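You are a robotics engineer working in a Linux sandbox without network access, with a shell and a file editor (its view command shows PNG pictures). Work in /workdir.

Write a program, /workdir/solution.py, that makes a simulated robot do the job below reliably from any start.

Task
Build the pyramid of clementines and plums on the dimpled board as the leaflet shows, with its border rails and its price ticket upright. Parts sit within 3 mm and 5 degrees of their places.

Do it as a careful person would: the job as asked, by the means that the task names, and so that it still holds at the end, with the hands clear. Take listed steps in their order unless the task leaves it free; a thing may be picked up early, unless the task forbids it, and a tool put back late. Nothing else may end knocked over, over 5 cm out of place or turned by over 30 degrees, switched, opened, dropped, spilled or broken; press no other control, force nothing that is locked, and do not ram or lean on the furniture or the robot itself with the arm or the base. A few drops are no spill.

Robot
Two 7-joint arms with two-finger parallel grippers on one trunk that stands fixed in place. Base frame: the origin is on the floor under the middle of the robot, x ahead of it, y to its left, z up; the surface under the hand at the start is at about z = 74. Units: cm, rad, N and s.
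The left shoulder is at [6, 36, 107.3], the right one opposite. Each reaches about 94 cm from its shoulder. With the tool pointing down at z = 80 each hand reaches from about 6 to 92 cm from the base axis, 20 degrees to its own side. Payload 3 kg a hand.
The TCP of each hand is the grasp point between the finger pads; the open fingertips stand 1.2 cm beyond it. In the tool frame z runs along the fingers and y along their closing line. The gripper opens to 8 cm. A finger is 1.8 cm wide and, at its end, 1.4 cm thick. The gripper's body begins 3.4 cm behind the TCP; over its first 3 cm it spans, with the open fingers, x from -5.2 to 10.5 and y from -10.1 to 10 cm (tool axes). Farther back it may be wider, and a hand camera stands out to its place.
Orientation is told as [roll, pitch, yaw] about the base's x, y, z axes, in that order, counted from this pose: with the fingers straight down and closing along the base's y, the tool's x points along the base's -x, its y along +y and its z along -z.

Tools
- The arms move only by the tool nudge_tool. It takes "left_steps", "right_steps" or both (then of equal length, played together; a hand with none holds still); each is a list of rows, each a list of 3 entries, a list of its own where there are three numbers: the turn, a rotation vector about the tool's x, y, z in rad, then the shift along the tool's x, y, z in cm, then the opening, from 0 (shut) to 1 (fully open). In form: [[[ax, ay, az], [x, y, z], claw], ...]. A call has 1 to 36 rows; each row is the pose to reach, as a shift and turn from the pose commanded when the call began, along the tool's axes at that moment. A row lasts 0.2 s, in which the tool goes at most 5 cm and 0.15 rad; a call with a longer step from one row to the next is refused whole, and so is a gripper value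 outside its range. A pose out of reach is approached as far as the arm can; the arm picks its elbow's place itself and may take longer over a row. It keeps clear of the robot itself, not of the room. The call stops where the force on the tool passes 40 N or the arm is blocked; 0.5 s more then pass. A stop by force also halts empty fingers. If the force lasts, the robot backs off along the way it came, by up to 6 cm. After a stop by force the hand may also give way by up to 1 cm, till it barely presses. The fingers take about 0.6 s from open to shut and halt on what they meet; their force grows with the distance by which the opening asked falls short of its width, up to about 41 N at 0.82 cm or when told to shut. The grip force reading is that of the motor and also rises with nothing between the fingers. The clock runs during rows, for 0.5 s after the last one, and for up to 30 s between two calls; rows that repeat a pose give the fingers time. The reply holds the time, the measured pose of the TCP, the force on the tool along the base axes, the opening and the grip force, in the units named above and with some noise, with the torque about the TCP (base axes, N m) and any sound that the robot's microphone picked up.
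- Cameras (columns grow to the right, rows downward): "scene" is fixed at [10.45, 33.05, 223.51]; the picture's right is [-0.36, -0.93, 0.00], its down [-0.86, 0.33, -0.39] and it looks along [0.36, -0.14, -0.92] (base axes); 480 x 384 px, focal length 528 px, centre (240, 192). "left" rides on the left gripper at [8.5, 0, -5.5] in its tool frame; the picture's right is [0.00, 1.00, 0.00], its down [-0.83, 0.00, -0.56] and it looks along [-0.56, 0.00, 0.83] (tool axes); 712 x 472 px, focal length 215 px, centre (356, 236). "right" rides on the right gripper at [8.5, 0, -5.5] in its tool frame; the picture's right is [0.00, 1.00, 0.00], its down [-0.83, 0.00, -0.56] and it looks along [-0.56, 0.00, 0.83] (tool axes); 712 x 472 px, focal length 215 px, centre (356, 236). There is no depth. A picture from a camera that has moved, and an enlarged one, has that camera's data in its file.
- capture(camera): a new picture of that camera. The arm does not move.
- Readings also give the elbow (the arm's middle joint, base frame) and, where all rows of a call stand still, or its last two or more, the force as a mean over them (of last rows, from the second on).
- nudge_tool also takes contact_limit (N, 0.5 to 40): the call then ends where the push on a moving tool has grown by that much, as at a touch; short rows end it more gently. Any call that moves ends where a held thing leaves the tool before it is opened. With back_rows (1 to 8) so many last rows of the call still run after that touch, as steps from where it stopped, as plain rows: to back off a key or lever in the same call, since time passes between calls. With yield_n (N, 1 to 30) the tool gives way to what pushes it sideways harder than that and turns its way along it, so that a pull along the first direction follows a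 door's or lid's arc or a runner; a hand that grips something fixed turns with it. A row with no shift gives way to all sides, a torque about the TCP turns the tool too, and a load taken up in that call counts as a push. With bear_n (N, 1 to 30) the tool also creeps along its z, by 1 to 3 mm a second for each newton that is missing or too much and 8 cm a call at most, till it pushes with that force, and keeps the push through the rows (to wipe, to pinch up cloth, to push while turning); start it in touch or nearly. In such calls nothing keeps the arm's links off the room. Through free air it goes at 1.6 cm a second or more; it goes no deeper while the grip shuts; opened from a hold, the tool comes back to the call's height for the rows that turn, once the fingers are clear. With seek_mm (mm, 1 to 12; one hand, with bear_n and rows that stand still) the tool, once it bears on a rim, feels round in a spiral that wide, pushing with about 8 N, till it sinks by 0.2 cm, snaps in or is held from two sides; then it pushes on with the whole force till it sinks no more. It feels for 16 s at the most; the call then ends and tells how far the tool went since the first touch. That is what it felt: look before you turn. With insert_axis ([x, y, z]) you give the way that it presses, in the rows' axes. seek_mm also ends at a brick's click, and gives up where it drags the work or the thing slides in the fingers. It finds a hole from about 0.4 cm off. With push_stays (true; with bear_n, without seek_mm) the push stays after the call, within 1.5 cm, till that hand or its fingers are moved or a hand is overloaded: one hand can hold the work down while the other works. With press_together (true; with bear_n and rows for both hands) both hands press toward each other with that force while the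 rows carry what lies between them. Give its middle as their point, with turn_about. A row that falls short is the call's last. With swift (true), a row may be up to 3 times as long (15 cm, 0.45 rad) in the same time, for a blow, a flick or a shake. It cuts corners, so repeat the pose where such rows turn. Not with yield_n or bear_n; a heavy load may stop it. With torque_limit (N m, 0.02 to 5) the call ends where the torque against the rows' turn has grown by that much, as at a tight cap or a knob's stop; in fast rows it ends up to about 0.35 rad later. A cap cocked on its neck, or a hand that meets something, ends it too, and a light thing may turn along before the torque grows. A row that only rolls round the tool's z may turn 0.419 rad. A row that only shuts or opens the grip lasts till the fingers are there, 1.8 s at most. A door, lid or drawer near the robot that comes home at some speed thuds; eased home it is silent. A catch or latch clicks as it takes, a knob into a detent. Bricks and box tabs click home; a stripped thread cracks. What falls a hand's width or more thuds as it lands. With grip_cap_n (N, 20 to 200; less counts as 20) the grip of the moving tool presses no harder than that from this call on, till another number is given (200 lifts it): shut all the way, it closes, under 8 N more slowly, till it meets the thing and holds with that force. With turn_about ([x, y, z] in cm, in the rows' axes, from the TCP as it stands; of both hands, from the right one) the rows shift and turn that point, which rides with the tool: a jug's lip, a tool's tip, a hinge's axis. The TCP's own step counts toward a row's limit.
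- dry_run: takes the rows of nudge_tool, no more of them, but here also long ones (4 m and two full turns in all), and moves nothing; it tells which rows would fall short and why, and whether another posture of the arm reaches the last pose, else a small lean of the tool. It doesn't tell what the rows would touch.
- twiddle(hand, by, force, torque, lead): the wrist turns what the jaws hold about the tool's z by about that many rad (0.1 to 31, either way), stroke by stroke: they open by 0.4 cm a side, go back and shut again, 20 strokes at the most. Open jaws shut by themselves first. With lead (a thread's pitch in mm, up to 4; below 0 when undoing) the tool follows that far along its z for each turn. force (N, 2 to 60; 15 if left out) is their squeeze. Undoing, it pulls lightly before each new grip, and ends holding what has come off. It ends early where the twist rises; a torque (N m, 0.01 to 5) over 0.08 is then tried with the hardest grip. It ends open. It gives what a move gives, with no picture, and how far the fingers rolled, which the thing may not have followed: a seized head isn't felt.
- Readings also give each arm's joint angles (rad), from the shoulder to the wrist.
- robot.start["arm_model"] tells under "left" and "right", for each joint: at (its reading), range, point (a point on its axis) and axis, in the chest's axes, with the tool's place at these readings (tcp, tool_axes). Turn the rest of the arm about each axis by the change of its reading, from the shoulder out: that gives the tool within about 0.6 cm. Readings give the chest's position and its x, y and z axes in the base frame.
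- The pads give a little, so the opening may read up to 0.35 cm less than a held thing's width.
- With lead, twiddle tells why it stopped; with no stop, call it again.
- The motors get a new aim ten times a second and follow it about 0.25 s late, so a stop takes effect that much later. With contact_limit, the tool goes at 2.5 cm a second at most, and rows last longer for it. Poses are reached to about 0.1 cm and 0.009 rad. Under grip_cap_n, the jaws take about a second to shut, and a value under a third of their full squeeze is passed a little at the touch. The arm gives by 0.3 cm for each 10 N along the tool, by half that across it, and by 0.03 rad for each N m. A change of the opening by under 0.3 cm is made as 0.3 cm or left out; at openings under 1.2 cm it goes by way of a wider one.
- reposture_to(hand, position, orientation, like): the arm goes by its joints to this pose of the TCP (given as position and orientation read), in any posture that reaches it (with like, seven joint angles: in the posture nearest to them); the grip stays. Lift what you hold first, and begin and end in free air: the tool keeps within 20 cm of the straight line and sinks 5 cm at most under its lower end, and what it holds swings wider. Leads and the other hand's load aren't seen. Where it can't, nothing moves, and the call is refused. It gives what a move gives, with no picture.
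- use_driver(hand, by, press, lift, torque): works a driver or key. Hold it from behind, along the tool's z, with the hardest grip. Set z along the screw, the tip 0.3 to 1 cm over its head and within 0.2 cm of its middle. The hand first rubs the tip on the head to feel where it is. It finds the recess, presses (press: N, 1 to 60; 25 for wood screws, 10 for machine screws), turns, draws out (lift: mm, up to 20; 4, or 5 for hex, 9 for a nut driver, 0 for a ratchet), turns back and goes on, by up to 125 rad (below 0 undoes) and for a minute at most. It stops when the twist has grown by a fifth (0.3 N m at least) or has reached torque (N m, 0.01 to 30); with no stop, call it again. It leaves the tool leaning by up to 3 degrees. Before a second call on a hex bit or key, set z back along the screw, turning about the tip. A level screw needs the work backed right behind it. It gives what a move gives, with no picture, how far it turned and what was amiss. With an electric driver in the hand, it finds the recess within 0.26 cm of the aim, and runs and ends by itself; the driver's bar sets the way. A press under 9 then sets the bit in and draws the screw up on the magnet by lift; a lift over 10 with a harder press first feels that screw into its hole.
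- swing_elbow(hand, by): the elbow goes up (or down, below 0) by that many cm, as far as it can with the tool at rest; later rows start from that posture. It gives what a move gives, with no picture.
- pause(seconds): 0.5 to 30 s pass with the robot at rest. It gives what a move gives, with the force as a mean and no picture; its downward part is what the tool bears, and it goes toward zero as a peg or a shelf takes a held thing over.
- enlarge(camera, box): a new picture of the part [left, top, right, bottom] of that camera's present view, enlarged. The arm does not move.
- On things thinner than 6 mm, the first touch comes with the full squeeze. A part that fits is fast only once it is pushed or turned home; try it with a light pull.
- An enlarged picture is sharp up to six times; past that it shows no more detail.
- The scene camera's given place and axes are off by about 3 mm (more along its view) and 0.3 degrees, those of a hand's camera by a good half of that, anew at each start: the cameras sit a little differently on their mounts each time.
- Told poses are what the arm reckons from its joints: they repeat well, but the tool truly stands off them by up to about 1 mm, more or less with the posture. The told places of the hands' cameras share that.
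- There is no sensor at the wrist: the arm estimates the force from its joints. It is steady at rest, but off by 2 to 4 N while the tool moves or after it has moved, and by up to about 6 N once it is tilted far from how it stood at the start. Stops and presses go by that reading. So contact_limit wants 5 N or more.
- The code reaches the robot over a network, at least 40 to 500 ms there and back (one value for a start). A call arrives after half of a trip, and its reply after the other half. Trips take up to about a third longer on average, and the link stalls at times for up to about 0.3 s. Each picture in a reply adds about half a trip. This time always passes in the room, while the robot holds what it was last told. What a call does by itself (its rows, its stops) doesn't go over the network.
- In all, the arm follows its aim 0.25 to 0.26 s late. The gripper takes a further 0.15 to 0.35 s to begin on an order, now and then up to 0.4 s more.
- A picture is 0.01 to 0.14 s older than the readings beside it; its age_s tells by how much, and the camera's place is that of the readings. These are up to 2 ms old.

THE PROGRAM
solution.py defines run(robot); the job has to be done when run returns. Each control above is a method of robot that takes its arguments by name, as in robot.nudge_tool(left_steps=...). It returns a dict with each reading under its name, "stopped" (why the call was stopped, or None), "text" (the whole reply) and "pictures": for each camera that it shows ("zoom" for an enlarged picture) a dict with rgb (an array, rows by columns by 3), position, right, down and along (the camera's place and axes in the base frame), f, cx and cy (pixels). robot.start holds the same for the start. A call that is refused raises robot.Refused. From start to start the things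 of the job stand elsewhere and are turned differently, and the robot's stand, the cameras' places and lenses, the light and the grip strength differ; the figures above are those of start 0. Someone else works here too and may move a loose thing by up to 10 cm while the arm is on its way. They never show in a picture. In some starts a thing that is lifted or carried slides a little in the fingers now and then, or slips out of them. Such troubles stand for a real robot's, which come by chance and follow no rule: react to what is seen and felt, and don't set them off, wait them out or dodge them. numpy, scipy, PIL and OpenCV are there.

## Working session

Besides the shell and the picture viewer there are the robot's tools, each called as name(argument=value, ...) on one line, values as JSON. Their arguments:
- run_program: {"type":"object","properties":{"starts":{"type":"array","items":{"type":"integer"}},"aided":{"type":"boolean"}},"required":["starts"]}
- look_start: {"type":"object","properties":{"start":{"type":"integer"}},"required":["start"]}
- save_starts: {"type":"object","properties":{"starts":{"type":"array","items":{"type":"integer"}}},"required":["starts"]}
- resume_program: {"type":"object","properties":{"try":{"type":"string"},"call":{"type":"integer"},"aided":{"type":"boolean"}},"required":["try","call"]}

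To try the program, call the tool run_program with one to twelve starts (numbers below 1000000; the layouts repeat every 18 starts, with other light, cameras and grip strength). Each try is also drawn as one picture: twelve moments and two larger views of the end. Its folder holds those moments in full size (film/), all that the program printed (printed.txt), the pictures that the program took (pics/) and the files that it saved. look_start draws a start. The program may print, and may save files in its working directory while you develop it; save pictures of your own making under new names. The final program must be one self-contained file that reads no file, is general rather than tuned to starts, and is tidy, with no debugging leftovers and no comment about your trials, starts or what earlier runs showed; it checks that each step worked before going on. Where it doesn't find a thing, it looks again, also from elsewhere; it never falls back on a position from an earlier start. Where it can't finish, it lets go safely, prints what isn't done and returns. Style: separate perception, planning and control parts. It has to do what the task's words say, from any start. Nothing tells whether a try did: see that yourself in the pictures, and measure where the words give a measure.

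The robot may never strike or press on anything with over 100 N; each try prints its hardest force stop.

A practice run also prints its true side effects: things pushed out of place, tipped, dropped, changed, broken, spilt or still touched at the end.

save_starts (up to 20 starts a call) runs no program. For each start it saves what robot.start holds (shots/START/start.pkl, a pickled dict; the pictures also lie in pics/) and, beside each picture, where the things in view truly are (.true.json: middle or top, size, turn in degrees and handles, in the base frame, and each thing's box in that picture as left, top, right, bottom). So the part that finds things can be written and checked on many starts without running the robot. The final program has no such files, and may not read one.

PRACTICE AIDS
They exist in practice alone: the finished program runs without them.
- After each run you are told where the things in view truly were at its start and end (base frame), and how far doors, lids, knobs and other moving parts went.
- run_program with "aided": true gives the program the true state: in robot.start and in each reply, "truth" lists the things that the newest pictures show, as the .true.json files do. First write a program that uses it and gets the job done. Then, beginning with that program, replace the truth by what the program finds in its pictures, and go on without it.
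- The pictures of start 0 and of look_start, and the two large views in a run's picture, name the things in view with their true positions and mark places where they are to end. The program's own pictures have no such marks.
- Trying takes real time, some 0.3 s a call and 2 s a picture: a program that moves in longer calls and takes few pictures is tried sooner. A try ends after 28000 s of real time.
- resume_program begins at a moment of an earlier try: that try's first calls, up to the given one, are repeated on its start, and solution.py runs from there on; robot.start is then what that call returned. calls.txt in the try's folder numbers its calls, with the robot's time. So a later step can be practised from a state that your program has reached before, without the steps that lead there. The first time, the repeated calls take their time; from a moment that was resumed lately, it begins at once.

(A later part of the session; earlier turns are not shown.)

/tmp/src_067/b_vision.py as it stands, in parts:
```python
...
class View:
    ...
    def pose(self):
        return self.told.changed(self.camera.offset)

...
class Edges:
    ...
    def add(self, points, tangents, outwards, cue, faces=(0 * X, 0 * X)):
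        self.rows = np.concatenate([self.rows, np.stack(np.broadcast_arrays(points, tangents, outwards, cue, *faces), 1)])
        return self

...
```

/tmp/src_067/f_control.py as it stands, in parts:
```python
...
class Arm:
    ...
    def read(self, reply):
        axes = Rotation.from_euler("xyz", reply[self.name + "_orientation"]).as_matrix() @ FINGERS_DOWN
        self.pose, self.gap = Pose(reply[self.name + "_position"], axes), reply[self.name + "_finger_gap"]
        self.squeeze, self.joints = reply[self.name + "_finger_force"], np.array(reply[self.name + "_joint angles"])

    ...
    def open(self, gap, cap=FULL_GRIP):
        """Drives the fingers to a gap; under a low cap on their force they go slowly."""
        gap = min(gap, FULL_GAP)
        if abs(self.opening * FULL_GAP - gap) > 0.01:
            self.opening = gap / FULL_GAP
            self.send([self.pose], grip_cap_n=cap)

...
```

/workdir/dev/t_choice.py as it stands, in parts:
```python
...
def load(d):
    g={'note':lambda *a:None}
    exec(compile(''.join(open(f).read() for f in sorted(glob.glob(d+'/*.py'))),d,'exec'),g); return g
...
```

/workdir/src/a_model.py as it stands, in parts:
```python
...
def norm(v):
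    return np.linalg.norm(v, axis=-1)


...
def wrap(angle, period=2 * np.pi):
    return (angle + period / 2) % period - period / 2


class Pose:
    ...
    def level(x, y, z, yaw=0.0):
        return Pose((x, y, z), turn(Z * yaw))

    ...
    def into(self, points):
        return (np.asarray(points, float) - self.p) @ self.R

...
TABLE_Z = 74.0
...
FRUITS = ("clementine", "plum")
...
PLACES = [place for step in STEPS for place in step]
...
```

run_program(starts=[370,360,371,372,373,374,375,376,377,378,380,383], aided=true)

```text
start 370: the program ran to its end; ended at 812 s after 353 calls; force stops 0; side effects: none; picture: runs/070_start370/film.png
truly, at the start (base frame, cm): dimpled display board middle [53.1, 8.0, 76.7], turned -90.0 degrees; green border rail middle [42.4, -16.9, 75.4], turned -90.0 degrees; green border rail middle [47.0, -23.9, 75.4], turned -87.0 degrees; white border rail middle [52.0, -23.3, 75.4], turned -90.0 degrees; white border rail middle [57.3, -22.6, 75.4], turned -85.0 degrees; clementine middle [46.5, 59.4, 76.4], turned 161.0 degrees; clementine middle [77.5, 42.2, 76.4], turned -142.0 degrees; clementine middle [47.0, 32.6, 77.1], turned 95.0 degrees; clementine middle [47.0, 25.8, 77.1], turned 13.0 degrees; clementine middle [53.8, 46.2, 77.1], turned -71.0 degrees; clementine middle [39.3, 49.1, 76.4], turned 21.0 degrees; clementine middle [38.0, 32.4, 76.4], turned 57.0 degrees; clementine middle [53.8, 25.8, 77.1], turned -74.0 degrees; clementine middle [70.2, 54.3, 76.4], turned 19.0 degrees; clementine middle [60.6, 39.4, 77.1], turned -90.0 degrees; plum middle [65.3, -14.9, 77.1], turned 145.0 degrees
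truly, at the end (base frame, cm): dimpled display board middle [49.9, 8.0, 76.7], turned -90.0 degrees; green border rail middle [60.6, 8.1, 77.6], turned -90.0 degrees; green border rail middle [41.8, 8.0, 77.6], turned -90.0 degrees; white border rail middle [51.2, -1.4, 77.6], turned -180.0 degrees; white border rail middle [51.1, 17.4, 77.6], turned 0.0 degrees; clementine middle [51.2, 8.0, 84.2], turned 83.0 degrees; clementine middle [56.8, 13.7, 78.4], turned 153.0 degrees; clementine middle [51.2, 2.3, 78.3], turned 96.0 degrees; clementine middle [45.6, 7.9, 78.3], turned 40.0 degrees; clementine middle [45.6, 2.4, 78.3], turned -70.0 degrees; clementine middle [51.1, 8.0, 78.3], turned 21.0 degrees; clementine middle [56.9, 7.9, 78.3], turned 103.0 degrees; clementine middle [51.1, 13.6, 78.3], turned -131.0 degrees; clementine middle [56.8, 2.3, 78.3], turned 24.0 degrees; clementine middle [45.5, 13.6, 78.3], turned -28.0 degrees; plum middle [48.3, 10.8, 81.3], turned 103.0 degrees
The pyramid is built.
SUMMARY 353 calls 812 s

start 360: the program ran to its end; ended at 895 s after 392 calls; force stops 2, the hardest at 40 N; side effects: none; picture: runs/070_start360/film.png
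truly, at the start (base frame, cm): dimpled display board middle [62.3, 8.2, 76.7], turned -93.0 degrees; green border rail middle [51.6, -25.6, 75.4], turned -84.0 degrees; green border rail middle [57.9, -22.1, 75.4], turned -88.0 degrees; white border rail middle [62.2, -21.4, 75.4], turned -89.0 degrees; white border rail middle [66.4, -21.7, 75.4], turned -90.0 degrees; clementine middle [57.0, 46.2, 77.1], turned -161.0 degrees; clementine middle [57.0, 39.4, 77.1], turned -160.0 degrees; clementine middle [48.3, 40.0, 76.4], turned 46.0 degrees; clementine middle [48.5, 27.6, 76.4], turned -134.0 degrees; clementine middle [63.8, 46.2, 77.1], turned -71.0 degrees; clementine middle [48.9, 48.0, 76.4], turned 1.0 degrees; clementine middle [63.7, 32.6, 77.1], turned 57.0 degrees; clementine middle [63.8, 25.8, 77.1], turned -74.0 degrees; clementine middle [71.9, 56.8, 76.4], turned -7.0 degrees; clementine middle [89.5, 33.1, 76.4], turned 53.0 degrees; plum middle [85.9, -21.3, 76.4], turned -134.0 degrees
truly, at the end (base frame, cm): dimpled display board middle [59.9, 8.2, 76.7], turned -92.0 degrees; green border rail middle [51.8, 8.6, 77.6], turned 88.0 degrees; green border rail middle [70.6, 7.7, 77.6], turned -92.0 degrees; white border rail middle [60.8, -1.2, 77.6], turned -2.0 degrees; white border rail middle [61.5, 17.5, 77.6], turned 177.0 degrees; clementine middle [55.7, 14.1, 78.4], turned -160.0 degrees; clementine middle [66.8, 8.0, 78.3], turned -101.0 degrees; clementine middle [55.3, 2.8, 78.3], turned -27.0 degrees; clementine middle [60.9, 2.5, 78.3], turned 163.0 degrees; clementine middle [61.2, 8.3, 78.3], turned -74.0 degrees; clementine middle [66.6, 2.4, 78.3], turned -6.0 degrees; clementine middle [61.4, 13.8, 78.3], turned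 51.0 degrees; clementine middle [55.6, 8.4, 78.3], turned -45.0 degrees; clementine middle [67.1, 13.6, 78.4], turned -14.0 degrees; clementine middle [61.2, 8.3, 84.1], turned 28.0 degrees; plum middle [64.2, 11.0, 81.2], turned -141.0 degrees
The pyramid is built.
SUMMARY 392 calls 895 s

start 371: the program ran to its end; ended at 943 s after 465 calls; force stops 0; side effects: none; picture: runs/070_start371/film.png
truly, at the start (base frame, cm): dimpled display board middle [54.4, 2.0, 76.7], turned -93.0 degrees; green border rail middle [39.9, -25.3, 75.4], turned 91.0 degrees; green border rail middle [46.1, -24.5, 75.4], turned -103.0 degrees; white border rail middle [53.3, -27.7, 75.4], turned -87.0 degrees; white border rail middle [57.4, -28.0, 75.4], turned -90.0 degrees; clementine middle [37.4, 20.3, 76.4], turned 36.0 degrees; clementine middle [68.2, 52.9, 76.4], turned -173.0 degrees; clementine middle [38.9, 34.4, 76.4], turned -118.0 degrees; clementine middle [39.3, 42.3, 76.4], turned -88.0 degrees; clementine middle [54.9, 40.2, 77.1], turned -69.0 degrees; clementine middle [55.7, 52.8, 76.4], turned 179.0 degrees; clementine middle [55.2, 26.6, 77.1], turned 58.0 degrees; clementine middle [55.4, 19.8, 77.1], turned -72.0 degrees; clementine middle [77.0, 31.0, 76.4], turned -168.0 degrees; clementine middle [61.8, 33.6, 77.1], turned -88.0 degrees; plum middle [65.0, -22.6, 77.1], turned 142.0 degrees
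truly, at the end (base frame, cm): dimpled display board middle [50.2, 2.1, 76.7], turned -93.0 degrees; green border rail middle [60.9, 1.5, 77.6], turned 87.0 degrees; green border rail middle [42.1, 2.4, 77.6], turned -93.0 degrees; white border rail middle [51.0, -7.4, 77.6], turned -3.0 degrees; white border rail middle [51.9, 11.4, 77.6], turned -3.0 degrees; clementine middle [51.2, -3.6, 78.3], turned -30.0 degrees; clementine middle [51.5, 2.0, 84.3], turned 122.0 degrees; clementine middle [45.7, -3.2, 78.3], turned -124.0 degrees; clementine middle [56.8, -3.9, 78.3], turned -91.0 degrees; clementine middle [46.2, 8.0, 78.3], turned -77.0 degrees; clementine middle [57.4, 7.2, 78.3], turned 165.0 degrees; clementine middle [51.8, 7.6, 78.3], turned 52.0 degrees; clementine middle [46.0, 2.3, 78.3], turned -45.0 degrees; clementine middle [51.5, 2.0, 78.3], turned -149.0 degrees; clementine middle [57.1, 1.7, 78.3], turned -30.0 degrees; plum middle [48.6, -0.7, 81.4], turned 141.0 degrees
[59 142] lost green rail [ 39.75 -25.32  78.52]
The pyramid is built.
SUMMARY 465 calls 943 s

start 372: the program ran to its end; ended at 763 s after 373 calls; force stops 0; side effects: none; picture: runs/070_start372/film.png
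truly, at the start (base frame, cm): dimpled display board middle [51.6, 10.5, 76.7], turned -92.0 degrees; green border rail middle [39.0, -14.9, 75.4], turned -100.0 degrees; green border rail middle [47.0, -16.2, 75.4], turned -91.0 degrees; white border rail middle [52.0, -17.0, 75.4], turned -86.0 degrees; white border rail middle [57.8, -37.9, 75.4], turned -96.0 degrees; clementine middle [62.1, 63.2, 76.4], turned -109.0 degrees; clementine middle [43.1, 57.1, 76.4], turned -80.0 degrees; clementine middle [77.1, 46.8, 76.4], turned -151.0 degrees; clementine middle [40.7, 32.6, 76.4], turned -83.0 degrees; clementine middle [51.6, 61.7, 76.4], turned -68.0 degrees; clementine middle [39.4, 42.2, 76.4], turned 101.0 degrees; clementine middle [54.3, 36.9, 77.1], turned 56.0 degrees; clementine middle [54.3, 30.1, 77.1], turned -74.0 degrees; clementine middle [77.5, 57.1, 76.4], turned -159.0 degrees; clementine middle [61.1, 43.7, 77.1], turned -90.0 degrees; plum middle [58.7, -12.2, 76.4], turned 11.0 degrees
truly, at the end (base frame, cm): dimpled display board middle [49.7, 10.6, 76.7], turned -92.0 degrees; green border rail middle [41.6, 10.9, 77.6], turned -92.0 degrees; green border rail middle [60.3, 10.2, 77.6], turned -92.0 degrees; white border rail middle [50.7, 1.1, 77.6], turned -2.0 degrees; white border rail middle [51.3, 19.9, 77.6], turned 178.0 degrees; clementine middle [51.0, 10.6, 84.2], turned -169.0 degrees; clementine middle [45.6, 16.4, 78.3], turned -79.0 degrees; clementine middle [51.0, 10.5, 78.3], turned 179.0 degrees; clementine middle [50.8, 4.9, 78.3], turned -143.0 degrees; clementine middle [56.8, 16.0, 78.3], turned -75.0 degrees; clementine middle [45.2, 5.1, 78.4], turned 73.0 degrees; clementine middle [51.2, 16.2, 78.3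], turned 53.0 degrees; clementine middle [45.4, 10.7, 78.3], turned -46.0 degrees; clementine middle [56.4, 4.7, 78.3], turned -111.0 degrees; clementine middle [56.6, 10.3, 78.3], turned -34.0 degrees; plum middle [48.1, 7.8, 81.4], turned 7.0 degrees
The pyramid is built.
SUMMARY 373 calls 763 s

start 373: the program ran to its end; ended at 721 s after 357 calls; force stops 0; side effects: none; picture: runs/070_start373/film.png
truly, at the start (base frame, cm): dimpled display board middle [50.3, 12.2, 76.7], turned -86.0 degrees; green border rail middle [40.6, -15.6, 75.4], turned -87.0 degrees; green border rail middle [46.0, -18.3, 75.4], turned -85.0 degrees; white border rail middle [52.6, -20.4, 75.4], turned -89.0 degrees; white border rail middle [57.4, -18.0, 75.4], turned -90.0 degrees; clementine middle [47.0, 51.3, 77.1], turned -161.0 degrees; clementine middle [37.6, 49.3, 76.4], turned 9.0 degrees; clementine middle [53.7, 63.2, 76.4], turned 28.0 degrees; clementine middle [78.4, 38.7, 76.4], turned 58.0 degrees; clementine middle [42.0, 61.4, 76.4], turned 16.0 degrees; clementine middle [39.3, 39.8, 76.4], turned 23.0 degrees; clementine middle [77.5, 47.8, 76.4], turned -138.0 degrees; clementine middle [53.8, 30.8, 77.1], turned -74.0 degrees; clementine middle [60.5, 51.2, 77.1], turned -73.0 degrees; clementine middle [38.5, 28.5, 76.4], turned -84.0 degrees; plum middle [73.1, -35.2, 76.4], turned 13.0 degrees
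truly, at the end (base frame, cm): dimpled display board middle [50.3, 12.2, 76.7], turned -86.0 degrees; green border rail middle [42.2, 11.6, 77.6], turned -86.0 degrees; green border rail middle [60.9, 13.0, 77.6], turned -86.0 degrees; white border rail middle [50.9, 21.6, 77.6], turned -176.0 degrees; white border rail middle [52.2, 2.9, 77.6], turned -176.0 degrees; clementine middle [46.4, 6.2, 78.3], turned 116.0 degrees; clementine middle [45.5, 17.4, 78.4], turned 76.0 degrees; clementine middle [56.7, 18.3, 78.3], turned 17.0 degrees; clementine middle [51.5, 12.1, 84.3], turned 44.0 degrees; clementine middle [57.5, 7.1, 78.3], turned 14.0 degrees; clementine middle [51.9, 6.6, 78.3], turned 27.0 degrees; clementine middle [51.6, 12.2, 78.3], turned -180.0 degrees; clementine middle [51.2, 17.9, 78.3], turned -144.0 degrees; clementine middle [57.1, 12.7, 78.3], turned -10.0 degrees; clementine middle [46.0, 11.9, 78.3], turned -79.0 degrees; plum middle [54.5, 9.7, 81.3], turned -28.0 degrees
The pyramid is built.
SUMMARY 357 calls 721 s

start 374: the program ran to its end; ended at 767 s after 375 calls; force stops 0; side effects: none; picture: runs/070_start374/film.png
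truly, at the start (base frame, cm): dimpled display board middle [48.2, 8.6, 76.7], turned 88.0 degrees; green border rail middle [42.5, -15.4, 75.4], turned -86.0 degrees; green border rail middle [47.8, -18.5, 75.4], turned -92.0 degrees; white border rail middle [52.2, -18.0, 75.4], turned -90.0 degrees; white border rail middle [58.3, -19.9, 75.4], turned -93.0 degrees; clementine middle [40.7, 60.7, 76.4], turned -155.0 degrees; clementine middle [47.0, 44.5, 77.1], turned -160.0 degrees; clementine middle [47.0, 37.6, 77.1], turned 95.0 degrees; clementine middle [41.4, 27.7, 76.4], turned 62.0 degrees; clementine middle [78.5, 40.6, 76.4], turned 169.0 degrees; clementine middle [53.7, 44.5, 77.1], turned 49.0 degrees; clementine middle [78.3, 56.6, 76.4], turned 77.0 degrees; clementine middle [52.3, 22.2, 76.4], turned -3.0 degrees; clementine middle [54.4, 62.6, 76.4], turned -20.0 degrees; clementine middle [60.6, 44.5, 77.1], turned -90.0 degrees; plum middle [46.8, -37.3, 76.4], turned -53.0 degrees
truly, at the end (base frame, cm): dimpled display board middle [48.2, 8.6, 76.7], turned 88.0 degrees; green border rail middle [37.5, 8.9, 77.6], turned -92.0 degrees; green border rail middle [56.3, 8.4, 77.6], turned -92.0 degrees; white border rail middle [46.6, -0.7, 77.6], turned -2.0 degrees; white border rail middle [47.2, 18.0, 77.6], turned 178.0 degrees; clementine middle [47.0, 8.7, 78.3], turned -158.0 degrees; clementine middle [41.1, 3.3, 78.3], turned 166.0 degrees; clementine middle [47.1, 14.2, 78.3], turned 94.0 degrees; clementine middle [46.8, 3.0, 78.3], turned 1.0 degrees; clementine middle [47.1, 8.7, 84.3], turned 146.0 degrees; clementine middle [52.5, 8.5, 78.3], turned 76.0 degrees; clementine middle [52.7, 14.1, 78.3], turned 36.0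 degrees; clementine middle [41.2, 8.8, 78.3], turned 73.0 degrees; clementine middle [52.4, 2.9, 78.3], turned -18.0 degrees; clementine middle [41.5, 14.5, 78.3], turned -91.0 degrees; plum middle [44.1, 6.0, 81.3], turned -56.0 degrees
The pyramid is built.
SUMMARY 375 calls 767 s

start 375: the program ran to its end; ended at 923 s after 376 calls; force stops 0; side effects: none; picture: runs/070_start375/film.png
truly, at the start (base frame, cm): dimpled display board middle [47.4, 9.4, 76.7], turned 93.0 degrees; green border rail middle [34.9, -16.1, 75.4], turned 70.0 degrees; green border rail middle [42.0, -18.0, 75.4], turned -90.0 degrees; white border rail middle [46.7, -22.2, 75.4], turned -95.0 degrees; white border rail middle [52.4, -18.0, 75.4], turned -90.0 degrees; clementine middle [41.9, 64.5, 76.4], turned 130.0 degrees; clementine middle [33.6, 41.3, 76.4], turned -102.0 degrees; clementine middle [43.6, 35.6, 77.1], turned 95.0 degrees; clementine middle [43.5, 28.7, 77.1], turned 12.0 degrees; clementine middle [60.5, 58.1, 76.4], turned -119.0 degrees; clementine middle [50.3, 42.4, 77.1], turned 48.0 degrees; clementine middle [31.1, 52.9, 76.4], turned -168.0 degrees; clementine middle [73.0, 48.8, 76.4], turned 132.0 degrees; clementine middle [72.2, 37.7, 76.4], turned 67.0 degrees; clementine middle [57.2, 42.4, 77.1], turned -90.0 degrees; plum middle [59.8, -9.7, 77.1], turned 142.0 degrees
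truly, at the end (base frame, cm): dimpled display board middle [45.1, 9.3, 76.7], turned 93.0 degrees; green border rail middle [34.4, 8.7, 77.6], turned 93.0 degrees; green border rail middle [53.2, 9.7, 77.6], turned -87.0 degrees; white border rail middle [44.3, -0.2, 77.6], turned -177.0 degrees; white border rail middle [43.3, 18.6, 77.6], turned -177.0 degrees; clementine middle [49.7, 3.8, 78.4], turned 118.0 degrees; clementine middle [44.1, 3.6, 78.4], turned -62.0 degrees; clementine middle [43.4, 14.8, 78.3], turned 9.0 degrees; clementine middle [38.3, 8.9, 78.3], turned -16.0 degrees; clementine middle [49.2, 15.1, 78.3], turned -118.0 degrees; clementine middle [49.4, 9.5, 78.3], turned 22.0 degrees; clementine middle [38.5, 3.3, 78.3], turned 102.0 degrees; clementine middle [43.9, 9.2, 78.3], turned 88.0 degrees; clementine middle [43.7, 9.1, 84.4], turned 51.0 degrees; clementine middle [38.0, 14.5, 78.3], turned -58.0 degrees; plum middle [40.9, 11.8, 81.3], turned 101.0 degrees
The pyramid is built.
SUMMARY 376 calls 923 s

start 376: the program ran to its end; ended at 844 s after 378 calls; force stops 0; side effects: none; picture: runs/070_start376/film.png
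truly, at the start (base frame, cm): dimpled display board middle [59.5, 1.0, 76.7], turned -90.0 degrees; green border rail middle [57.2, -28.9, 75.4], turned -98.0 degrees; green border rail middle [51.9, -32.6, 75.4], turned -89.0 degrees; white border rail middle [43.5, -3.0, 75.4], turned -92.0 degrees; white border rail middle [62.6, -28.6, 75.4], turned -91.0 degrees; clementine middle [56.4, 52.4, 76.4], turned 8.0 degrees; clementine middle [46.3, 35.3, 76.4], turned 24.0 degrees; clementine middle [52.0, 27.6, 77.1], turned 95.0 degrees; clementine middle [52.0, 20.8, 77.1], turned 13.0 degrees; clementine middle [58.7, 41.2, 77.1], turned -71.0 degrees; clementine middle [42.6, 17.8, 76.4], turned -40.0 degrees; clementine middle [82.3, 37.9, 76.4], turned -8.0 degrees; clementine middle [82.5, 30.8, 76.4], turned -94.0 degrees; clementine middle [46.6, 50.2, 76.4], turned -21.0 degrees; clementine middle [70.3, 53.3, 76.4], turned 0.0 degrees; plum middle [74.9, -47.6, 76.4], turned 87.0 degrees
truly, at the end (base frame, cm): dimpled display board middle [55.5, 1.0, 76.7], turned -89.0 degrees; green border rail middle [47.4, 1.0, 77.6], turned -89.0 degrees; green border rail middle [66.2, 1.2, 77.6], turned 91.0 degrees; white border rail middle [56.7, 10.4, 77.6], turned -179.0 degrees; white border rail middle [56.9, -8.3, 77.6], turned -179.0 degrees; clementine middle [56.8, 1.1, 78.3], turned 9.0 degrees; clementine middle [56.8, -4.7, 78.3], turned 96.0 degrees; clementine middle [56.7, 6.6, 78.3], turned -108.0 degrees; clementine middle [51.1, 6.6, 78.3], turned -8.0 degrees; clementine middle [51.2, 1.0, 78.3], turned -42.0 degrees; clementine middle [56.9, 1.0, 84.2], turned -5.0 degrees; clementine middle [62.5, -4.5, 78.4], turned -79.0 degrees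; clementine middle [51.2, -4.6, 78.3], turned -25.0 degrees; clementine middle [62.4, 6.7, 78.3], turned -9.0 degrees; plum middle [59.6, 4.0, 81.4], turned -3.0 degrees; plum middle [53.9, 3.8, 81.3], turned -4.0 degrees
The pyramid is built.
SUMMARY 378 calls 844 s

start 377: the program ran to its end; ended at 837 s after 377 calls; force stops 0; side effects: none; picture: runs/070_start377/film.png
truly, at the start (base frame, cm): dimpled display board middle [39.1, 0.8, 76.7], turned -178.0 degrees; green border rail middle [29.5, -30.9, 75.4], turned -88.0 degrees; green border rail middle [36.5, -28.5, 75.4], turned -88.0 degrees; white border rail middle [41.8, -34.6, 75.4], turned 94.0 degrees; white border rail middle [47.9, -32.4, 75.4], turned -91.0 degrees; clementine middle [38.0, 39.7, 77.1], turned -159.0 degrees; clementine middle [38.3, 32.9, 77.1], turned -158.0 degrees; clementine middle [33.8, 53.6, 76.4], turned 19.0 degrees; clementine middle [27.6, 24.1, 76.4], turned 57.0 degrees; clementine middle [44.8, 39.9, 77.1], turned -69.0 degrees; clementine middle [47.8, 47.5, 76.4], turned 0.0 degrees; clementine middle [28.5, 35.0, 76.4], turned -118.0 degrees; clementine middle [66.5, 28.7, 76.4], turned 92.0 degrees; clementine middle [66.3, 44.2, 76.4], turned -115.0 degrees; clementine middle [51.9, 33.4, 77.1], turned -88.0 degrees; plum middle [55.1, -20.9, 77.1], turned 143.0 degrees
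truly, at the end (base frame, cm): dimpled display board middle [39.1, 0.8, 76.7], turned -178.0 degrees; green border rail middle [38.8, 8.8, 77.6], turned -178.0 degrees; green border rail middle [39.5, -9.9, 77.6], turned 2.0 degrees; white border rail middle [29.8, -1.0, 77.6], turned 92.0 degrees; white border rail middle [48.5, -0.2, 77.6], turned -88.0 degrees; clementine middle [33.4, 4.9, 78.3], turned 85.0 degrees; clementine middle [38.9, 5.0, 78.3], turned 176.0 degrees; clementine middle [44.6, 5.2, 78.3], turned 19.0 degrees; clementine middle [33.5, -0.8, 78.3], turned 82.0 degrees; clementine middle [44.8, -0.3, 78.3], turned -37.0 degrees; clementine middle [33.8, -6.3, 78.3], turned 1.0 degrees; clementine middle [39.2, -0.5, 84.3], turned -105.0 degrees; clementine middle [45.0, -6.0, 78.3], turned 29.0 degrees; clementine middle [39.2, -0.5, 78.3], turned -145.0 degrees; clementine middle [39.4, -6.0, 78.3], turned -85.0 degrees; plum middle [36.1, 2.1, 81.3], turned 145.0 degrees
The pyramid is built.
SUMMARY 377 calls 837 s

start 378: the program ran to its end; ended at 777 s after 364 calls; force stops 0; side effects: none; picture: runs/070_start378/film.png
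truly, at the start (base frame, cm): dimpled display board middle [62.3, 8.2, 76.7], turned -93.0 degrees; green border rail middle [51.6, -25.6, 75.4], turned -84.0 degrees; green border rail middle [57.9, -22.1, 75.4], turned -88.0 degrees; white border rail middle [62.2, -21.4, 75.4], turned -89.0 degrees; white border rail middle [66.4, -21.7, 75.4], turned -90.0 degrees; clementine middle [57.0, 46.2, 77.1], turned -161.0 degrees; clementine middle [57.0, 39.4, 77.1], turned -160.0 degrees; clementine middle [48.3, 40.0, 76.4], turned 46.0 degrees; clementine middle [48.5, 27.6, 76.4], turned -134.0 degrees; clementine middle [63.8, 46.2, 77.1], turned -71.0 degrees; clementine middle [48.9, 48.0, 76.4], turned 1.0 degrees; clementine middle [63.7, 32.6, 77.1], turned 57.0 degrees; clementine middle [63.8, 25.8, 77.1], turned -74.0 degrees; clementine middle [71.9, 56.8, 76.4], turned -7.0 degrees; clementine middle [89.5, 33.1, 76.4], turned 53.0 degrees; plum middle [85.9, -21.3, 76.4], turned -134.0 degrees
truly, at the end (base frame, cm): dimpled display board middle [59.9, 8.2, 76.7], turned -92.0 degrees; green border rail middle [51.8, 8.5, 77.6], turned -92.0 degrees; green border rail middle [70.6, 7.8, 77.6], turned -92.0 degrees; white border rail middle [61.6, 17.5, 77.6], turned 177.0 degrees; white border rail middle [60.9, -1.2, 77.6], turned -3.0 degrees; clementine middle [55.8, 14.1, 78.4], turned -155.0 degrees; clementine middle [66.9, 7.9, 78.3], turned -101.0 degrees; clementine middle [55.4, 2.8, 78.4], turned -39.0 degrees; clementine middle [61.0, 2.5, 78.3], turned 133.0 degrees; clementine middle [61.2, 8.2, 78.3], turned -73.0 degrees; clementine middle [66.6, 2.3, 78.3], turned 5.0 degrees; clementine middle [61.5, 13.8, 78.3], turned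 53.0 degrees; clementine middle [55.7, 8.3, 78.3], turned -106.0 degrees; clementine middle [67.2, 13.5, 78.3], turned -10.0 degrees; clementine middle [61.2, 8.3, 84.2], turned 22.0 degrees; plum middle [64.2, 10.9, 81.2], turned -137.0 degrees
The pyramid is built.
SUMMARY 364 calls 777 s

start 380: the program ran to its end; ended at 904 s after 362 calls; force stops 0; side effects: none; picture: runs/070_start380/film.png
truly, at the start (base frame, cm): dimpled display board middle [53.3, 8.1, 76.7], turned -92.0 degrees; green border rail middle [38.8, -16.0, 75.4], turned -89.0 degrees; green border rail middle [47.6, -37.2, 75.4], turned -172.0 degrees; white border rail middle [43.1, -15.7, 75.4], turned -94.0 degrees; white border rail middle [50.7, -22.1, 75.4], turned -97.0 degrees; clementine middle [39.5, 53.1, 76.4], turned 146.0 degrees; clementine middle [79.5, 48.2, 76.4], turned 79.0 degrees; clementine middle [48.9, 36.4, 77.1], turned 96.0 degrees; clementine middle [40.0, 28.2, 76.4], turned -37.0 degrees; clementine middle [55.3, 50.1, 77.1], turned -70.0 degrees; clementine middle [55.9, 64.2, 76.4], turned 164.0 degrees; clementine middle [55.6, 36.5, 77.1], turned 58.0 degrees; clementine middle [55.7, 29.7, 77.1], turned -73.0 degrees; clementine middle [74.2, 60.8, 76.4], turned -90.0 degrees; clementine middle [62.3, 43.5, 77.1], turned -89.0 degrees; plum middle [65.3, -9.9, 77.1], turned 145.0 degrees
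truly, at the end (base frame, cm): dimpled display board middle [49.9, 8.0, 76.7], turned -92.0 degrees; green border rail middle [60.6, 7.7, 77.6], turned -92.0 degrees; green border rail middle [41.8, 8.3, 77.6], turned -92.0 degrees; white border rail middle [50.9, -1.4, 77.6], turned 178.0 degrees; white border rail middle [51.5, 17.4, 77.6], turned 178.0 degrees; clementine middle [51.2, 8.0, 78.3], turned 143.0 degrees; clementine middle [51.2, 8.0, 84.3], turned 96.0 degrees; clementine middle [51.4, 13.6, 78.3], turned 64.0 degrees; clementine middle [45.6, 8.2, 78.3], turned -40.0 degrees; clementine middle [45.8, 13.9, 78.3], turned -74.0 degrees; clementine middle [57.0, 13.4, 78.3], turned 146.0 degrees; clementine middle [56.8, 7.7, 78.3], turned 113.0 degrees; clementine middle [51.0, 2.4, 78.3], turned -107.0 degrees; clementine middle [56.6, 2.1, 78.3], turned -98.0 degrees; clementine middle [45.5, 2.6, 78.3], turned -120.0 degrees; plum middle [48.4, 5.3, 81.3], turned 143.0 degrees
The pyramid is built.
SUMMARY 362 calls 904 s

start 383: the program ran to its end; ended at 790 s after 389 calls; force stops 0; side effects: none; picture: runs/070_start383/film.png
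truly, at the start (base frame, cm): dimpled display board middle [69.5, -8.2, 76.7], turned -91.0 degrees; green border rail middle [54.5, -33.6, 75.4], turned -86.0 degrees; green border rail middle [67.7, -32.9, 75.4], turned 96.0 degrees; white border rail middle [53.3, -10.1, 75.4], turned -92.0 degrees; white border rail middle [72.4, -33.0, 75.4], turned -90.0 degrees; clementine middle [60.4, 48.7, 76.4], turned -157.0 degrees; clementine middle [83.6, 43.9, 76.4], turned -67.0 degrees; clementine middle [62.6, 21.3, 77.1], turned 92.0 degrees; clementine middle [54.3, 33.6, 76.4], turned 7.0 degrees; clementine middle [70.6, 45.5, 76.4], turned 172.0 degrees; clementine middle [69.6, 27.8, 77.1], turned 46.0 degrees; clementine middle [69.2, 21.0, 77.1], turned 54.0 degrees; clementine middle [54.0, 16.9, 76.4], turned 121.0 degrees; clementine middle [76.7, 34.3, 77.1], turned -75.0 degrees; clementine middle [92.8, 32.9, 76.4], turned 143.0 degrees; plum middle [79.1, -25.5, 77.1], turned 146.0 degrees
truly, at the end (base frame, cm): dimpled display board middle [65.5, -8.2, 76.7], turned -91.0 degrees; green border rail middle [57.4, -8.1, 77.6], turned -91.0 degrees; green border rail middle [76.2, -8.5, 77.6], turned -91.0 degrees; white border rail middle [66.9, 1.2, 77.6], turned -1.0 degrees; white border rail middle [66.6, -17.6, 77.6], turned -1.0 degrees; clementine middle [72.5, -2.8, 78.3], turned -173.0 degrees; clementine middle [72.3, -14.0, 78.4], turned 18.0 degrees; clementine middle [66.9, -2.7, 78.3], turned 92.0 degrees; clementine middle [61.0, -13.7, 78.3], turned -31.0 degrees; clementine middle [66.8, -8.3, 78.3], turned 170.0 degrees; clementine middle [72.4, -8.4, 78.3], turned 105.0 degrees; clementine middle [66.6, -13.8, 78.3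], turned 23.0 degrees; clementine middle [61.2, -8.1, 78.3], turned 118.0 degrees; clementine middle [61.3, -2.4, 78.3], turned -81.0 degrees; clementine middle [66.7, -8.2, 84.3], turned 156.0 degrees; plum middle [63.9, -11.0, 81.3], turned 142.0 degrees
The pyramid is built.
SUMMARY 389 calls 790 s
```

```bash
cd /workdir && cat > dev/offs.py <<'E'
exec(open('/workdir/dev/load.py').read())
import sys
def offs(truth_all):
    T={}
    B=[t for t in truth_all if 'board' in t['name']]
    if not B: return None
    b=B[0]; B=Pose.level(*b['centre'][:2],TABLE_Z,np.radians(b['yaw']))@Pose((0,1.3,0))
    # refine with the rails
    R=[t for t in truth_all if 'rail' in t['name'] and abs(t['centre'][2]-77.6)<0.2]
    if len(R)==4:
        c=np.mean([t['centre'] for t in R],0); ang=[]
        for t in R:
            l=B.into(t['centre']); ang.append(wrap(np.arctan2(l[1],l[0]),np.pi/2))
        B=Pose.level(*((c[:2]*2+B.p[:2])/3),TABLE_Z,B.yaw+np.mean(ang)*0.6)
    for t in truth_all:
        k='clementine' if t['name']=='clementine' else 'plum' if t['name']=='plum' else 'ticket' if 'ticket' in t['name'] and 'holder' not in t['name'] else None
        if not k: continue
        l=B.into(t['centre'])-Z*2.5*(k=='ticket')
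        i=min((i for i,p in enumerate(PLACES) if p.kind==k),key=lambda i:norm(PLACES[i].pose.p-l))
        if norm(PLACES[i].pose.p-l)<1: T[i]=(l-PLACES[i].pose.p,t['tilt'])
    return T
if __name__=='__main__':
  for r in sorted(glob.glob('/workdir/runs/%s_start*'%sys.argv[1])):
    L=pickle.load(open(r+'/truth.pkl','rb')); T={}
    for n,t in L[-3:]: T.update(offs(t) or {})
    print(r[-3:],' '.join('%3.1f'%(10*norm(T[i][0])) if i in T else ' - ' for i in range(4,19)),'top',T[17][0],'ticket',T.get(18))
E
python3 dev/offs.py 070; grep -h '!' runs/070_start360/log.txt | cut -c1-250
```

```text
360 0.5 0.3 0.7 0.8 1.9 1.5 1.5 0.7 0.8  -  2.1  -   -  1.9  -  top [-0.15  0.01 -0.12] ticket None
370 0.7 1.0 1.8 1.2 0.7 1.1 0.9 0.1 1.4 0.8  -   -   -  0.3  -  top [ 0.02  0.02 -0.02] ticket None
371 0.4 1.1 0.3 0.1 1.4 1.2 0.2 1.5 0.3  -   -  1.5  -  0.8  -  top [-0.01  0.02  0.08] ticket None
372 0.7 0.3 0.5 0.4 0.8 0.7 0.4 0.9 0.5  -   -  1.4  -  0.7  -  top [-0.07  0.01 -0.02] ticket None
373 0.5 0.3 0.6 1.1 1.4 0.7 0.9 1.0 0.5  -   -   -  0.7 2.1  -  top [ 0.18 -0.08  0.08] ticket None
374 0.9 0.3 1.1 0.5 0.8 0.8 1.1 0.4 0.8  -  1.1  -   -  2.2  -  top [ 0.06 -0.2   0.08] ticket None
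375 0.9 0.2 0.9 1.1 1.4 0.3 1.0 1.0 0.9  -   -   -  0.8 2.3  -  top [-0.11  0.11  0.18] ticket None
376 0.6 0.2 1.1 1.8 0.3 0.8 0.4 0.8 1.0  -  1.7  -   -  1.2  -  top [ 0.06  0.1  -0.02] ticket None
377 0.7 0.6 1.5 0.7 0.9 0.8 0.7 0.9 0.7  -   -  1.5  -  1.1  -  top [-0.05 -0.05  0.08] ticket None
378 1.0 1.0 1.0 0.6 1.7 1.9 0.5 1.0 0.5  -  1.2  -   -  1.5  -  top [-0.15 -0.02 -0.02] ticket None
380 0.3 0.3 1.0 0.2 1.3 0.2 0.2 0.9 1.0  -   -  1.0  -  0.8  -  top [-0.02 -0.    0.08] ticket None
383 0.6 0.4 0.6 0.9 1.4 0.6 0.6 0.9 1.1  -   -  0.5  -  1.2  -  top [-0.04 -0.08  0.08] ticket None
[30 89]    ! right passed its limit at 40 N (the readings are from after the st [] off [ 0.   -0.01  0.02] F [-0.7, 0.6, 1.4] gap 1.92
[40 113]    ! right passed its limit at 40 N (the readings are from after the st [] off [0.   0.   0.03] F [0.7, -0.3, 1.8] gap 1.92
```

```bash
cd /workdir && ls start0 start0/pics; cat start0/pics/000_scene.json | head -c 1500; echo; python3 - <<'E'
import pickle,glob
L=pickle.load(open('/workdir/runs/070_start360/truth.pkl','rb'))
for t in L[-1][1]: print(t)
print(len(L[-1][1]), max(len(t) for n,t in L), {x['name'] for n,t in L for x in t})
E
```

```text
start0:
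pics

start0/pics:
000_left.json
000_left.png
000_right.json
000_right.png
000_scene.json
000_scene.png
{"position": [10.45, 33.05, 223.51], "right": [-0.357, -0.9341, 0.0], "down": [-0.8614, 0.3292, -0.3869], "along": [0.3614, -0.1381, -0.9221], "f": 527.5, "cx": 240.0, "cy": 192.0, "age_s": 0.099}
{'name': 'dimpled display board', 'centre': [59.9, 8.2, 76.7], 'size': [22.4, 25.0, 5.5], 'yaw': -92.0, 'tilt': 0, 'foot_top_z': [74.0, 79.5]}
{'name': 'green border rail', 'centre': [51.8, 8.6, 77.6], 'size': [21.2, 2.0, 2.8], 'yaw': 88.0, 'tilt': 0, 'foot_top_z': [76.2, 79.0]}
{'name': 'green border rail', 'centre': [70.6, 7.7, 77.6], 'size': [21.2, 2.0, 2.8], 'yaw': -92.0, 'tilt': 0, 'foot_top_z': [76.2, 79.0]}
{'name': 'white border rail', 'centre': [60.8, -1.2, 77.6], 'size': [21.2, 2.0, 2.8], 'yaw': -2.0, 'tilt': 0, 'foot_top_z': [76.2, 79.0]}
{'name': 'white border rail', 'centre': [61.5, 17.5, 77.6], 'size': [21.2, 2.0, 2.8], 'yaw': 177.0, 'tilt': 0, 'foot_top_z': [76.2, 79.0]}
{'name': 'clementine', 'centre': [55.7, 14.1, 78.4], 'size': [5.0, 5.0, 5.0], 'yaw': -160.0, 'tilt': 13, 'foot_top_z': [75.2, 81.6]}
{'name': 'clementine', 'centre': [66.8, 8.0, 78.3], 'size': [5.0, 5.0, 5.0], 'yaw': -101.0, 'tilt': 4, 'foot_top_z': [75.6, 81.0]}
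{'name': 'clementine', 'centre': [55.3, 2.8, 78.3], 'size': [5.0, 5.0, 5.0], 'yaw': -27.0, 'tilt': 24, 'foot_top_z': [74.6, 82.1]}
{'name': 'clementine', 'centre': [60.9, 2.5, 78.3], 'size': [5.0, 5.0, 5.0], 'yaw': 163.0, 'tilt': 10, 'foot_top_z': [75.3, 81.3]}
{'name': 'clementine', 'centre': [61.2, 8.3, 78.3], 'size': [5.0, 5.0, 5.0], 'yaw': -74.0, 'tilt': 1, 'foot_top_z': [75.7, 80.9]}
{'name': 'clementine', 'centre': [66.6, 2.4, 78.3], 'size': [5.0, 5.0, 5.0], 'yaw': -6.0, 'tilt': 18, 'foot_top_z': [74.9, 81.8]}
{'name': 'clementine', 'centre': [61.4, 13.8, 78.3], 'size': [5.0, 5.0, 5.0], 'yaw': 51.0, 'tilt': 5, 'foot_top_z': [75.5, 81.1]}
{'name': 'clementine', 'centre': [55.6, 8.4, 78.3], 'size': [5.0, 5.0, 5.0], 'yaw': -45.0, 'tilt': 3, 'foot_top_z': [75.6, 81.0]}
{'name': 'clementine', 'centre': [67.1, 13.6, 78.4], 'size': [5.0, 5.0, 5.0], 'yaw': -14.0, 'tilt': 23, 'foot_top_z': [74.7, 82.1]}
{'name': 'clementine', 'centre': [61.2, 8.3, 84.1], 'size': [5.0, 5.0, 5.0], 'yaw': 28.0, 'tilt': 24, 'foot_top_z': [80.4, 87.9]}
{'name': 'plum', 'centre': [64.2, 11.0, 81.2], 'size': [5.0, 5.0, 5.0], 'yaw': -141.0, 'tilt': 30, 'foot_top_z': [77.3, 85.1]}
16 16 {'plum', 'dimpled display board', 'white border rail', 'green border rail', 'clementine', 'black price ticket'}
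```

View /workdir/runs/070_start360/film.png

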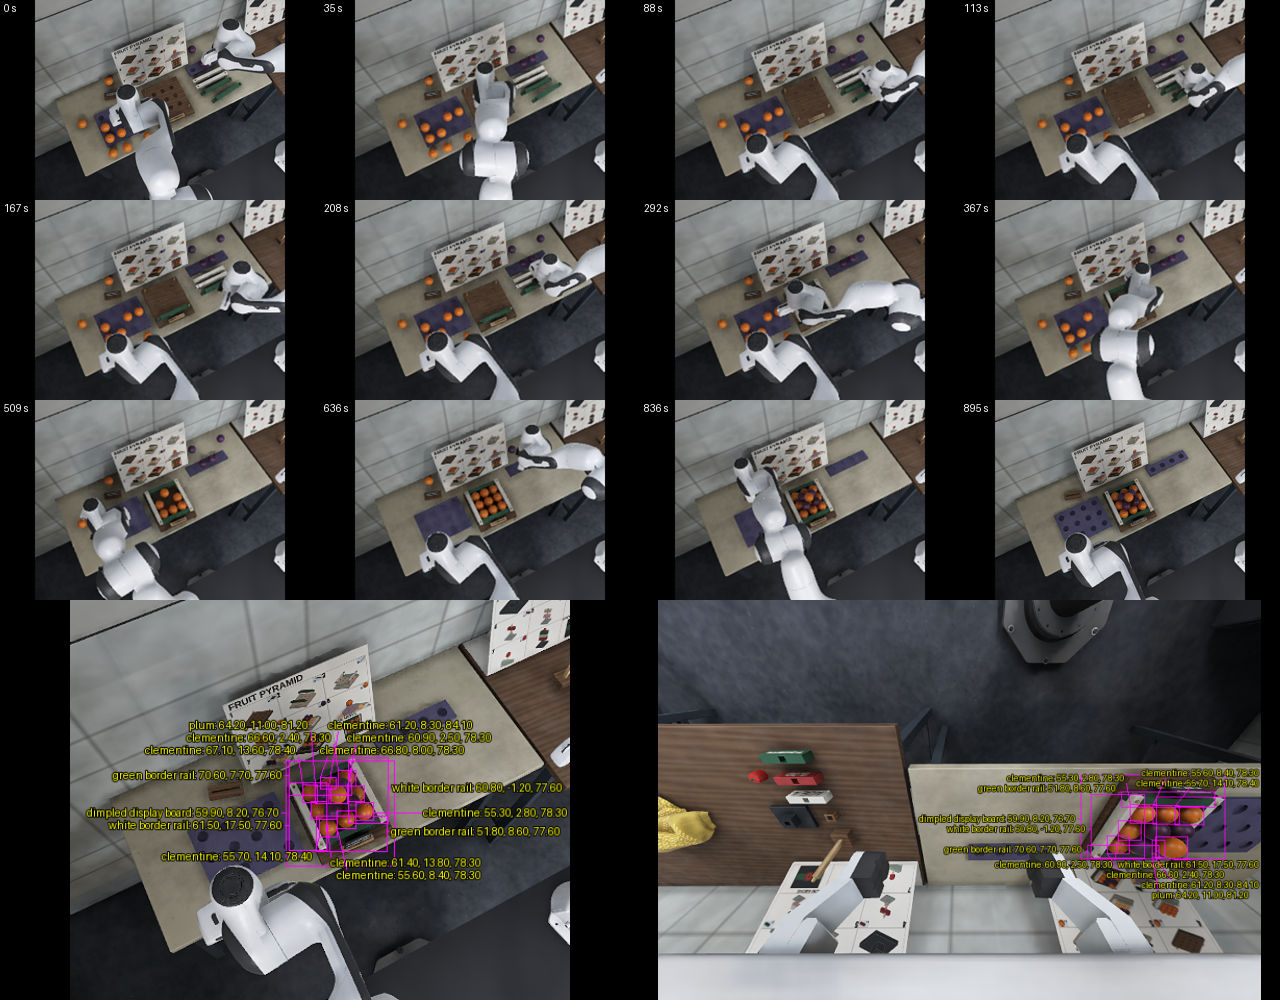

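```bash
cd /workdir && cat > /tmp/t4.py <<'E'
import sys; sys.argv=['x']
exec(open('/workdir/dev/offs.py').read().split("if __name__")[0])
for st in (360,378,376,375,373):
    r='/workdir/runs/070_start%d'%st
    L=pickle.load(open(r+'/truth.pkl','rb')); last={}
    print(st)
    # board frame at the end
    t=L[-1][1]; b=[x for x in t if 'board' in x['name']][0]
    B=Pose.level(*b['centre'][:2],TABLE_Z,np.radians(b['yaw']))@Pose((0,1.3,0))
    R=[x for x in t if 'rail' in x['name']]
    c=np.mean([x['centre'] for x in R],0); ang=[wrap(np.arctan2(*B.into(x['centre'])[1::-1]),np.pi/2) for x in R]
    B=Pose.level(*((c[:2]*2+B.p[:2])/3),TABLE_Z,B.yaw+np.mean(ang)*0.6)
    H={}
    for n,t in L:
        for x in t:
            if x['name'] in FRUITS:
                l=B.into(x['centre'])
                i=min((i for i,p in enumerate(PLACES) if p.kind==x['name']),key=lambda i:norm(PLACES[i].pose.p-l))
                o=l-PLACES[i].pose.p
                if norm(o)<0.8:
                    key=(tuple(x['centre']),x['tilt'],x['yaw'])
                    if i not in last or last[i][0]!=key[0] or abs(last[i][1]-key[1])>1: H.setdefault(i,[]).append('%d:(%.0f %.0f %.0f)t%d'%(n,*(10*o),x['tilt'])); last[i]=key
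    for i in sorted(H): print('  ',i,PLACES[i].pose.p[:2],' '.join(H[i]))
E
python3 /tmp/t4.py
```

```text
360
   4 [-5.6  0. ] 175:(-1 -0 -0)t5
   5 [ 0.  -5.6] 145:(-0 0 -0)t3
   6 [0.  5.6] 190:(-1 0 -0)t4 300:(0 0 -0)t4 319:(-1 0 -0)t4
   7 [5.6 0. ] 161:(1 -1 -0)t10 285:(1 0 -0)t10 378:(1 -1 -0)t10
   8 [-5.6 -5.6] 224:(-0 -0 -0)t8 300:(-1 -0 -0)t11 360:(-1 -1 1)t13
   9 [-5.6  5.6] 271:(0 0 -0)t23 339:(-1 1 1)t23
   10 [0. 0.] 239:(-1 0 -0)t1
   11 [ 5.6 -5.6] 209:(-0 -1 -0)t23
   12 [5.6 5.6] 255:(-1 -1 -0)t17 319:(-1 0 -0)t17
   14 [-2.8  2.8] 339:(-1 1 -1)t31 360:(-2 1 -1)t30
   17 [0. 0.] 360:(-1 0 -1)t24
378
   4 [-5.6  0. ] 150:(-1 1 -0)t3
   5 [ 0.  -5.6] 120:(1 1 -0)t2 259:(-0 1 -0)t2 274:(1 1 -0)t2
   6 [0.  5.6] 165:(0 1 -0)t3
   7 [5.6 0. ] 136:(-0 -0 -0)t14 259:(1 -0 -0)t14
   8 [-5.6 -5.6] 197:(-1 1 -0)t7 274:(-0 -0 -0)t9 334:(-1 -0 1)t11
   9 [-5.6  5.6] 245:(0 -0 -0)t16 313:(0 2 -0)t18
   10 [0. 0.] 212:(-0 -0 -0)t3 259:(-1 1 -0)t3 313:(-0 -0 -0)t4
   11 [ 5.6 -5.6] 181:(-1 -0 1)t17 334:(-0 -0 1)t18
   12 [5.6 5.6] 229:(1 -0 -0)t16 293:(-0 -0 -0)t17 334:(1 -0 -0)t17 350:(-0 -0 -0)t17 357:(1 -0 -0)t17
   14 [-2.8  2.8] 313:(-1 1 -1)t25
   17 [0. 0.] 334:(-1 -0 -0)t22
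376
   4 [-5.6  0. ] 146:(1 -0 -0)t3
   5 [ 0.  -5.6] 131:(-0 -0 -0)t15
   6 [0.  5.6] 176:(0 -1 -0)t11
   7 [5.6 0. ] 160:(2 -1 -0)t1 296:(2 0 -0)t1 312:(2 -1 -0)t1
   8 [-5.6 -5.6] 194:(-0 -0 -0)t2 280:(-1 -0 -0)t1 296:(-0 -0 -0)t2
   9 [-5.6  5.6] 245:(0 1 -0)t24
   10 [0. 0.] 228:(-0 -1 -0)t12 280:(-0 0 -0)t13
   11 [ 5.6 -5.6] 211:(-0 -1 -0)t19
   12 [5.6 5.6] 265:(-1 -1 -0)t5 331:(0 0 1)t7
   14 [-2.8  2.8] 312:(-1 0 1)t14
   17 [0. 0.] 348:(1 1 -0)t22
375
   4 [-5.6  0. ] 152:(-0 -0 -0)t40 290:(-0 -0 1)t41
   5 [ 0.  -5.6] 169:(-0 -0 -0)t3
   6 [0.  5.6] 119:(-0 -1 -0)t1
   7 [5.6 0. ] 135:(0 1 -0)t2
   8 [-5.6 -5.6] 257:(1 -0 1)t31 322:(-1 -0 1)t29
   9 [-5.6  5.6] 204:(-0 0 -0)t30
   10 [0. 0.] 223:(-0 -1 1)t21 290:(-0 -2 1)t21 306:(-0 -1 1)t21 322:(-0 -1 -0)t22
   11 [ 5.6 -5.6] 240:(-0 -1 -0)t14
   12 [5.6 5.6] 186:(-0 -1 -0)t18
   16 [2.8 2.8] 274:(-1 -0 1)t4 369:(-1 -0 0)t2
   17 [0. 0.] 344:(-1 1 2)t10
373
   4 [-5.6  0. ] 126:(-0 0 -0)t3
   5 [ 0.  -5.6] 111:(-0 0 -0)t15
   6 [0.  5.6] 158:(-0 -0 -0)t2
   7 [5.6 0. ] 142:(-0 -1 -0)t12 269:(1 -1 -0)t13
   8 [-5.6 -5.6] 174:(1 -1 -0)t22 254:(1 -1 1)t21
   9 [-5.6  5.6] 224:(1 -1 -0)t12 286:(-0 -1 -0)t13
   10 [0. 0.] 207:(1 0 -0)t13
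   11 [ 5.6 -5.6] 190:(1 0 -0)t15
   12 [5.6 5.6] 240:(-0 -0 -0)t5
   16 [2.8 2.8] 303:(-0 -1 0)t19
   17 [0. 0.] 324:(2 -1 1)t16
```

View /workdir/start0/pics/000_scene.png

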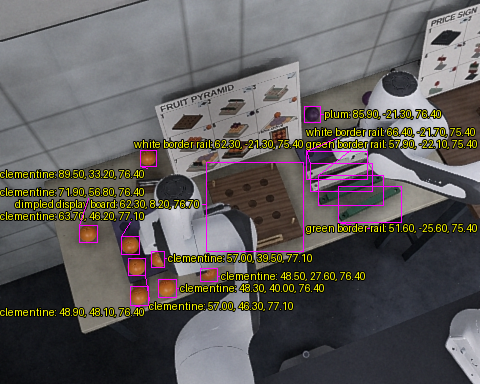

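```bash
cd /workdir && ls view pics | head -60; python3 -c "import mujoco" 2>&1 | tail -1; python3 - <<'E'
import pickle,glob,collections
C=collections.Counter()
for r in glob.glob('/workdir/runs/070_*'):
    L=pickle.load(open(r+'/truth.pkl','rb')); S=set()
    for n,t in L[:8]:
        for x in t:
            if x['name'] in('plum','clementine'): S.add((x['name'],x['centre'][2],x['tilt'],tuple(x['foot_top_z']),x['centre'][0]))
    C.update(s[:4] for s in S)
for k in sorted(C): print(k,C[k])
E
```

```text
pics:

view:
a.png
b.png
c.png
det0.png
det1.png
det2.png
det3.png
det4.png
det5.png
det6.png
det7.png
det8.png
layout0.pkl
layout1.pkl
layout2.pkl
layout3.pkl
layout4.pkl
layout5.pkl
layout6.pkl
layout7.pkl
layout8.pkl
m_hand0.png
m_hand1.png
m_hand2.png
m_hand3.png
m_hand4.png
m_hand5.png
m_scene0.png
m_scene1.png
o.png
obs.pkl
top0.png
top1.png
top2.png
('clementine', 76.4, 13, (73.1, 79.7)) 66
('clementine', 76.4, 23, (72.7, 80.1)) 1
('clementine', 76.4, 24, (72.7, 80.2)) 3
('clementine', 76.4, 89, (72.9, 80.0)) 1
('clementine', 77.1, 1, (74.5, 79.6)) 3
('clementine', 77.1, 1, (74.5, 79.7)) 14
('clementine', 77.1, 1, (74.6, 79.7)) 15
('clementine', 77.1, 2, (74.5, 79.7)) 13
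('plum', 76.4, 13, (73.1, 79.7)) 9
('plum', 77.1, 1, (74.5, 79.6)) 1
('plum', 77.1, 2, (74.5, 79.7)) 6
```

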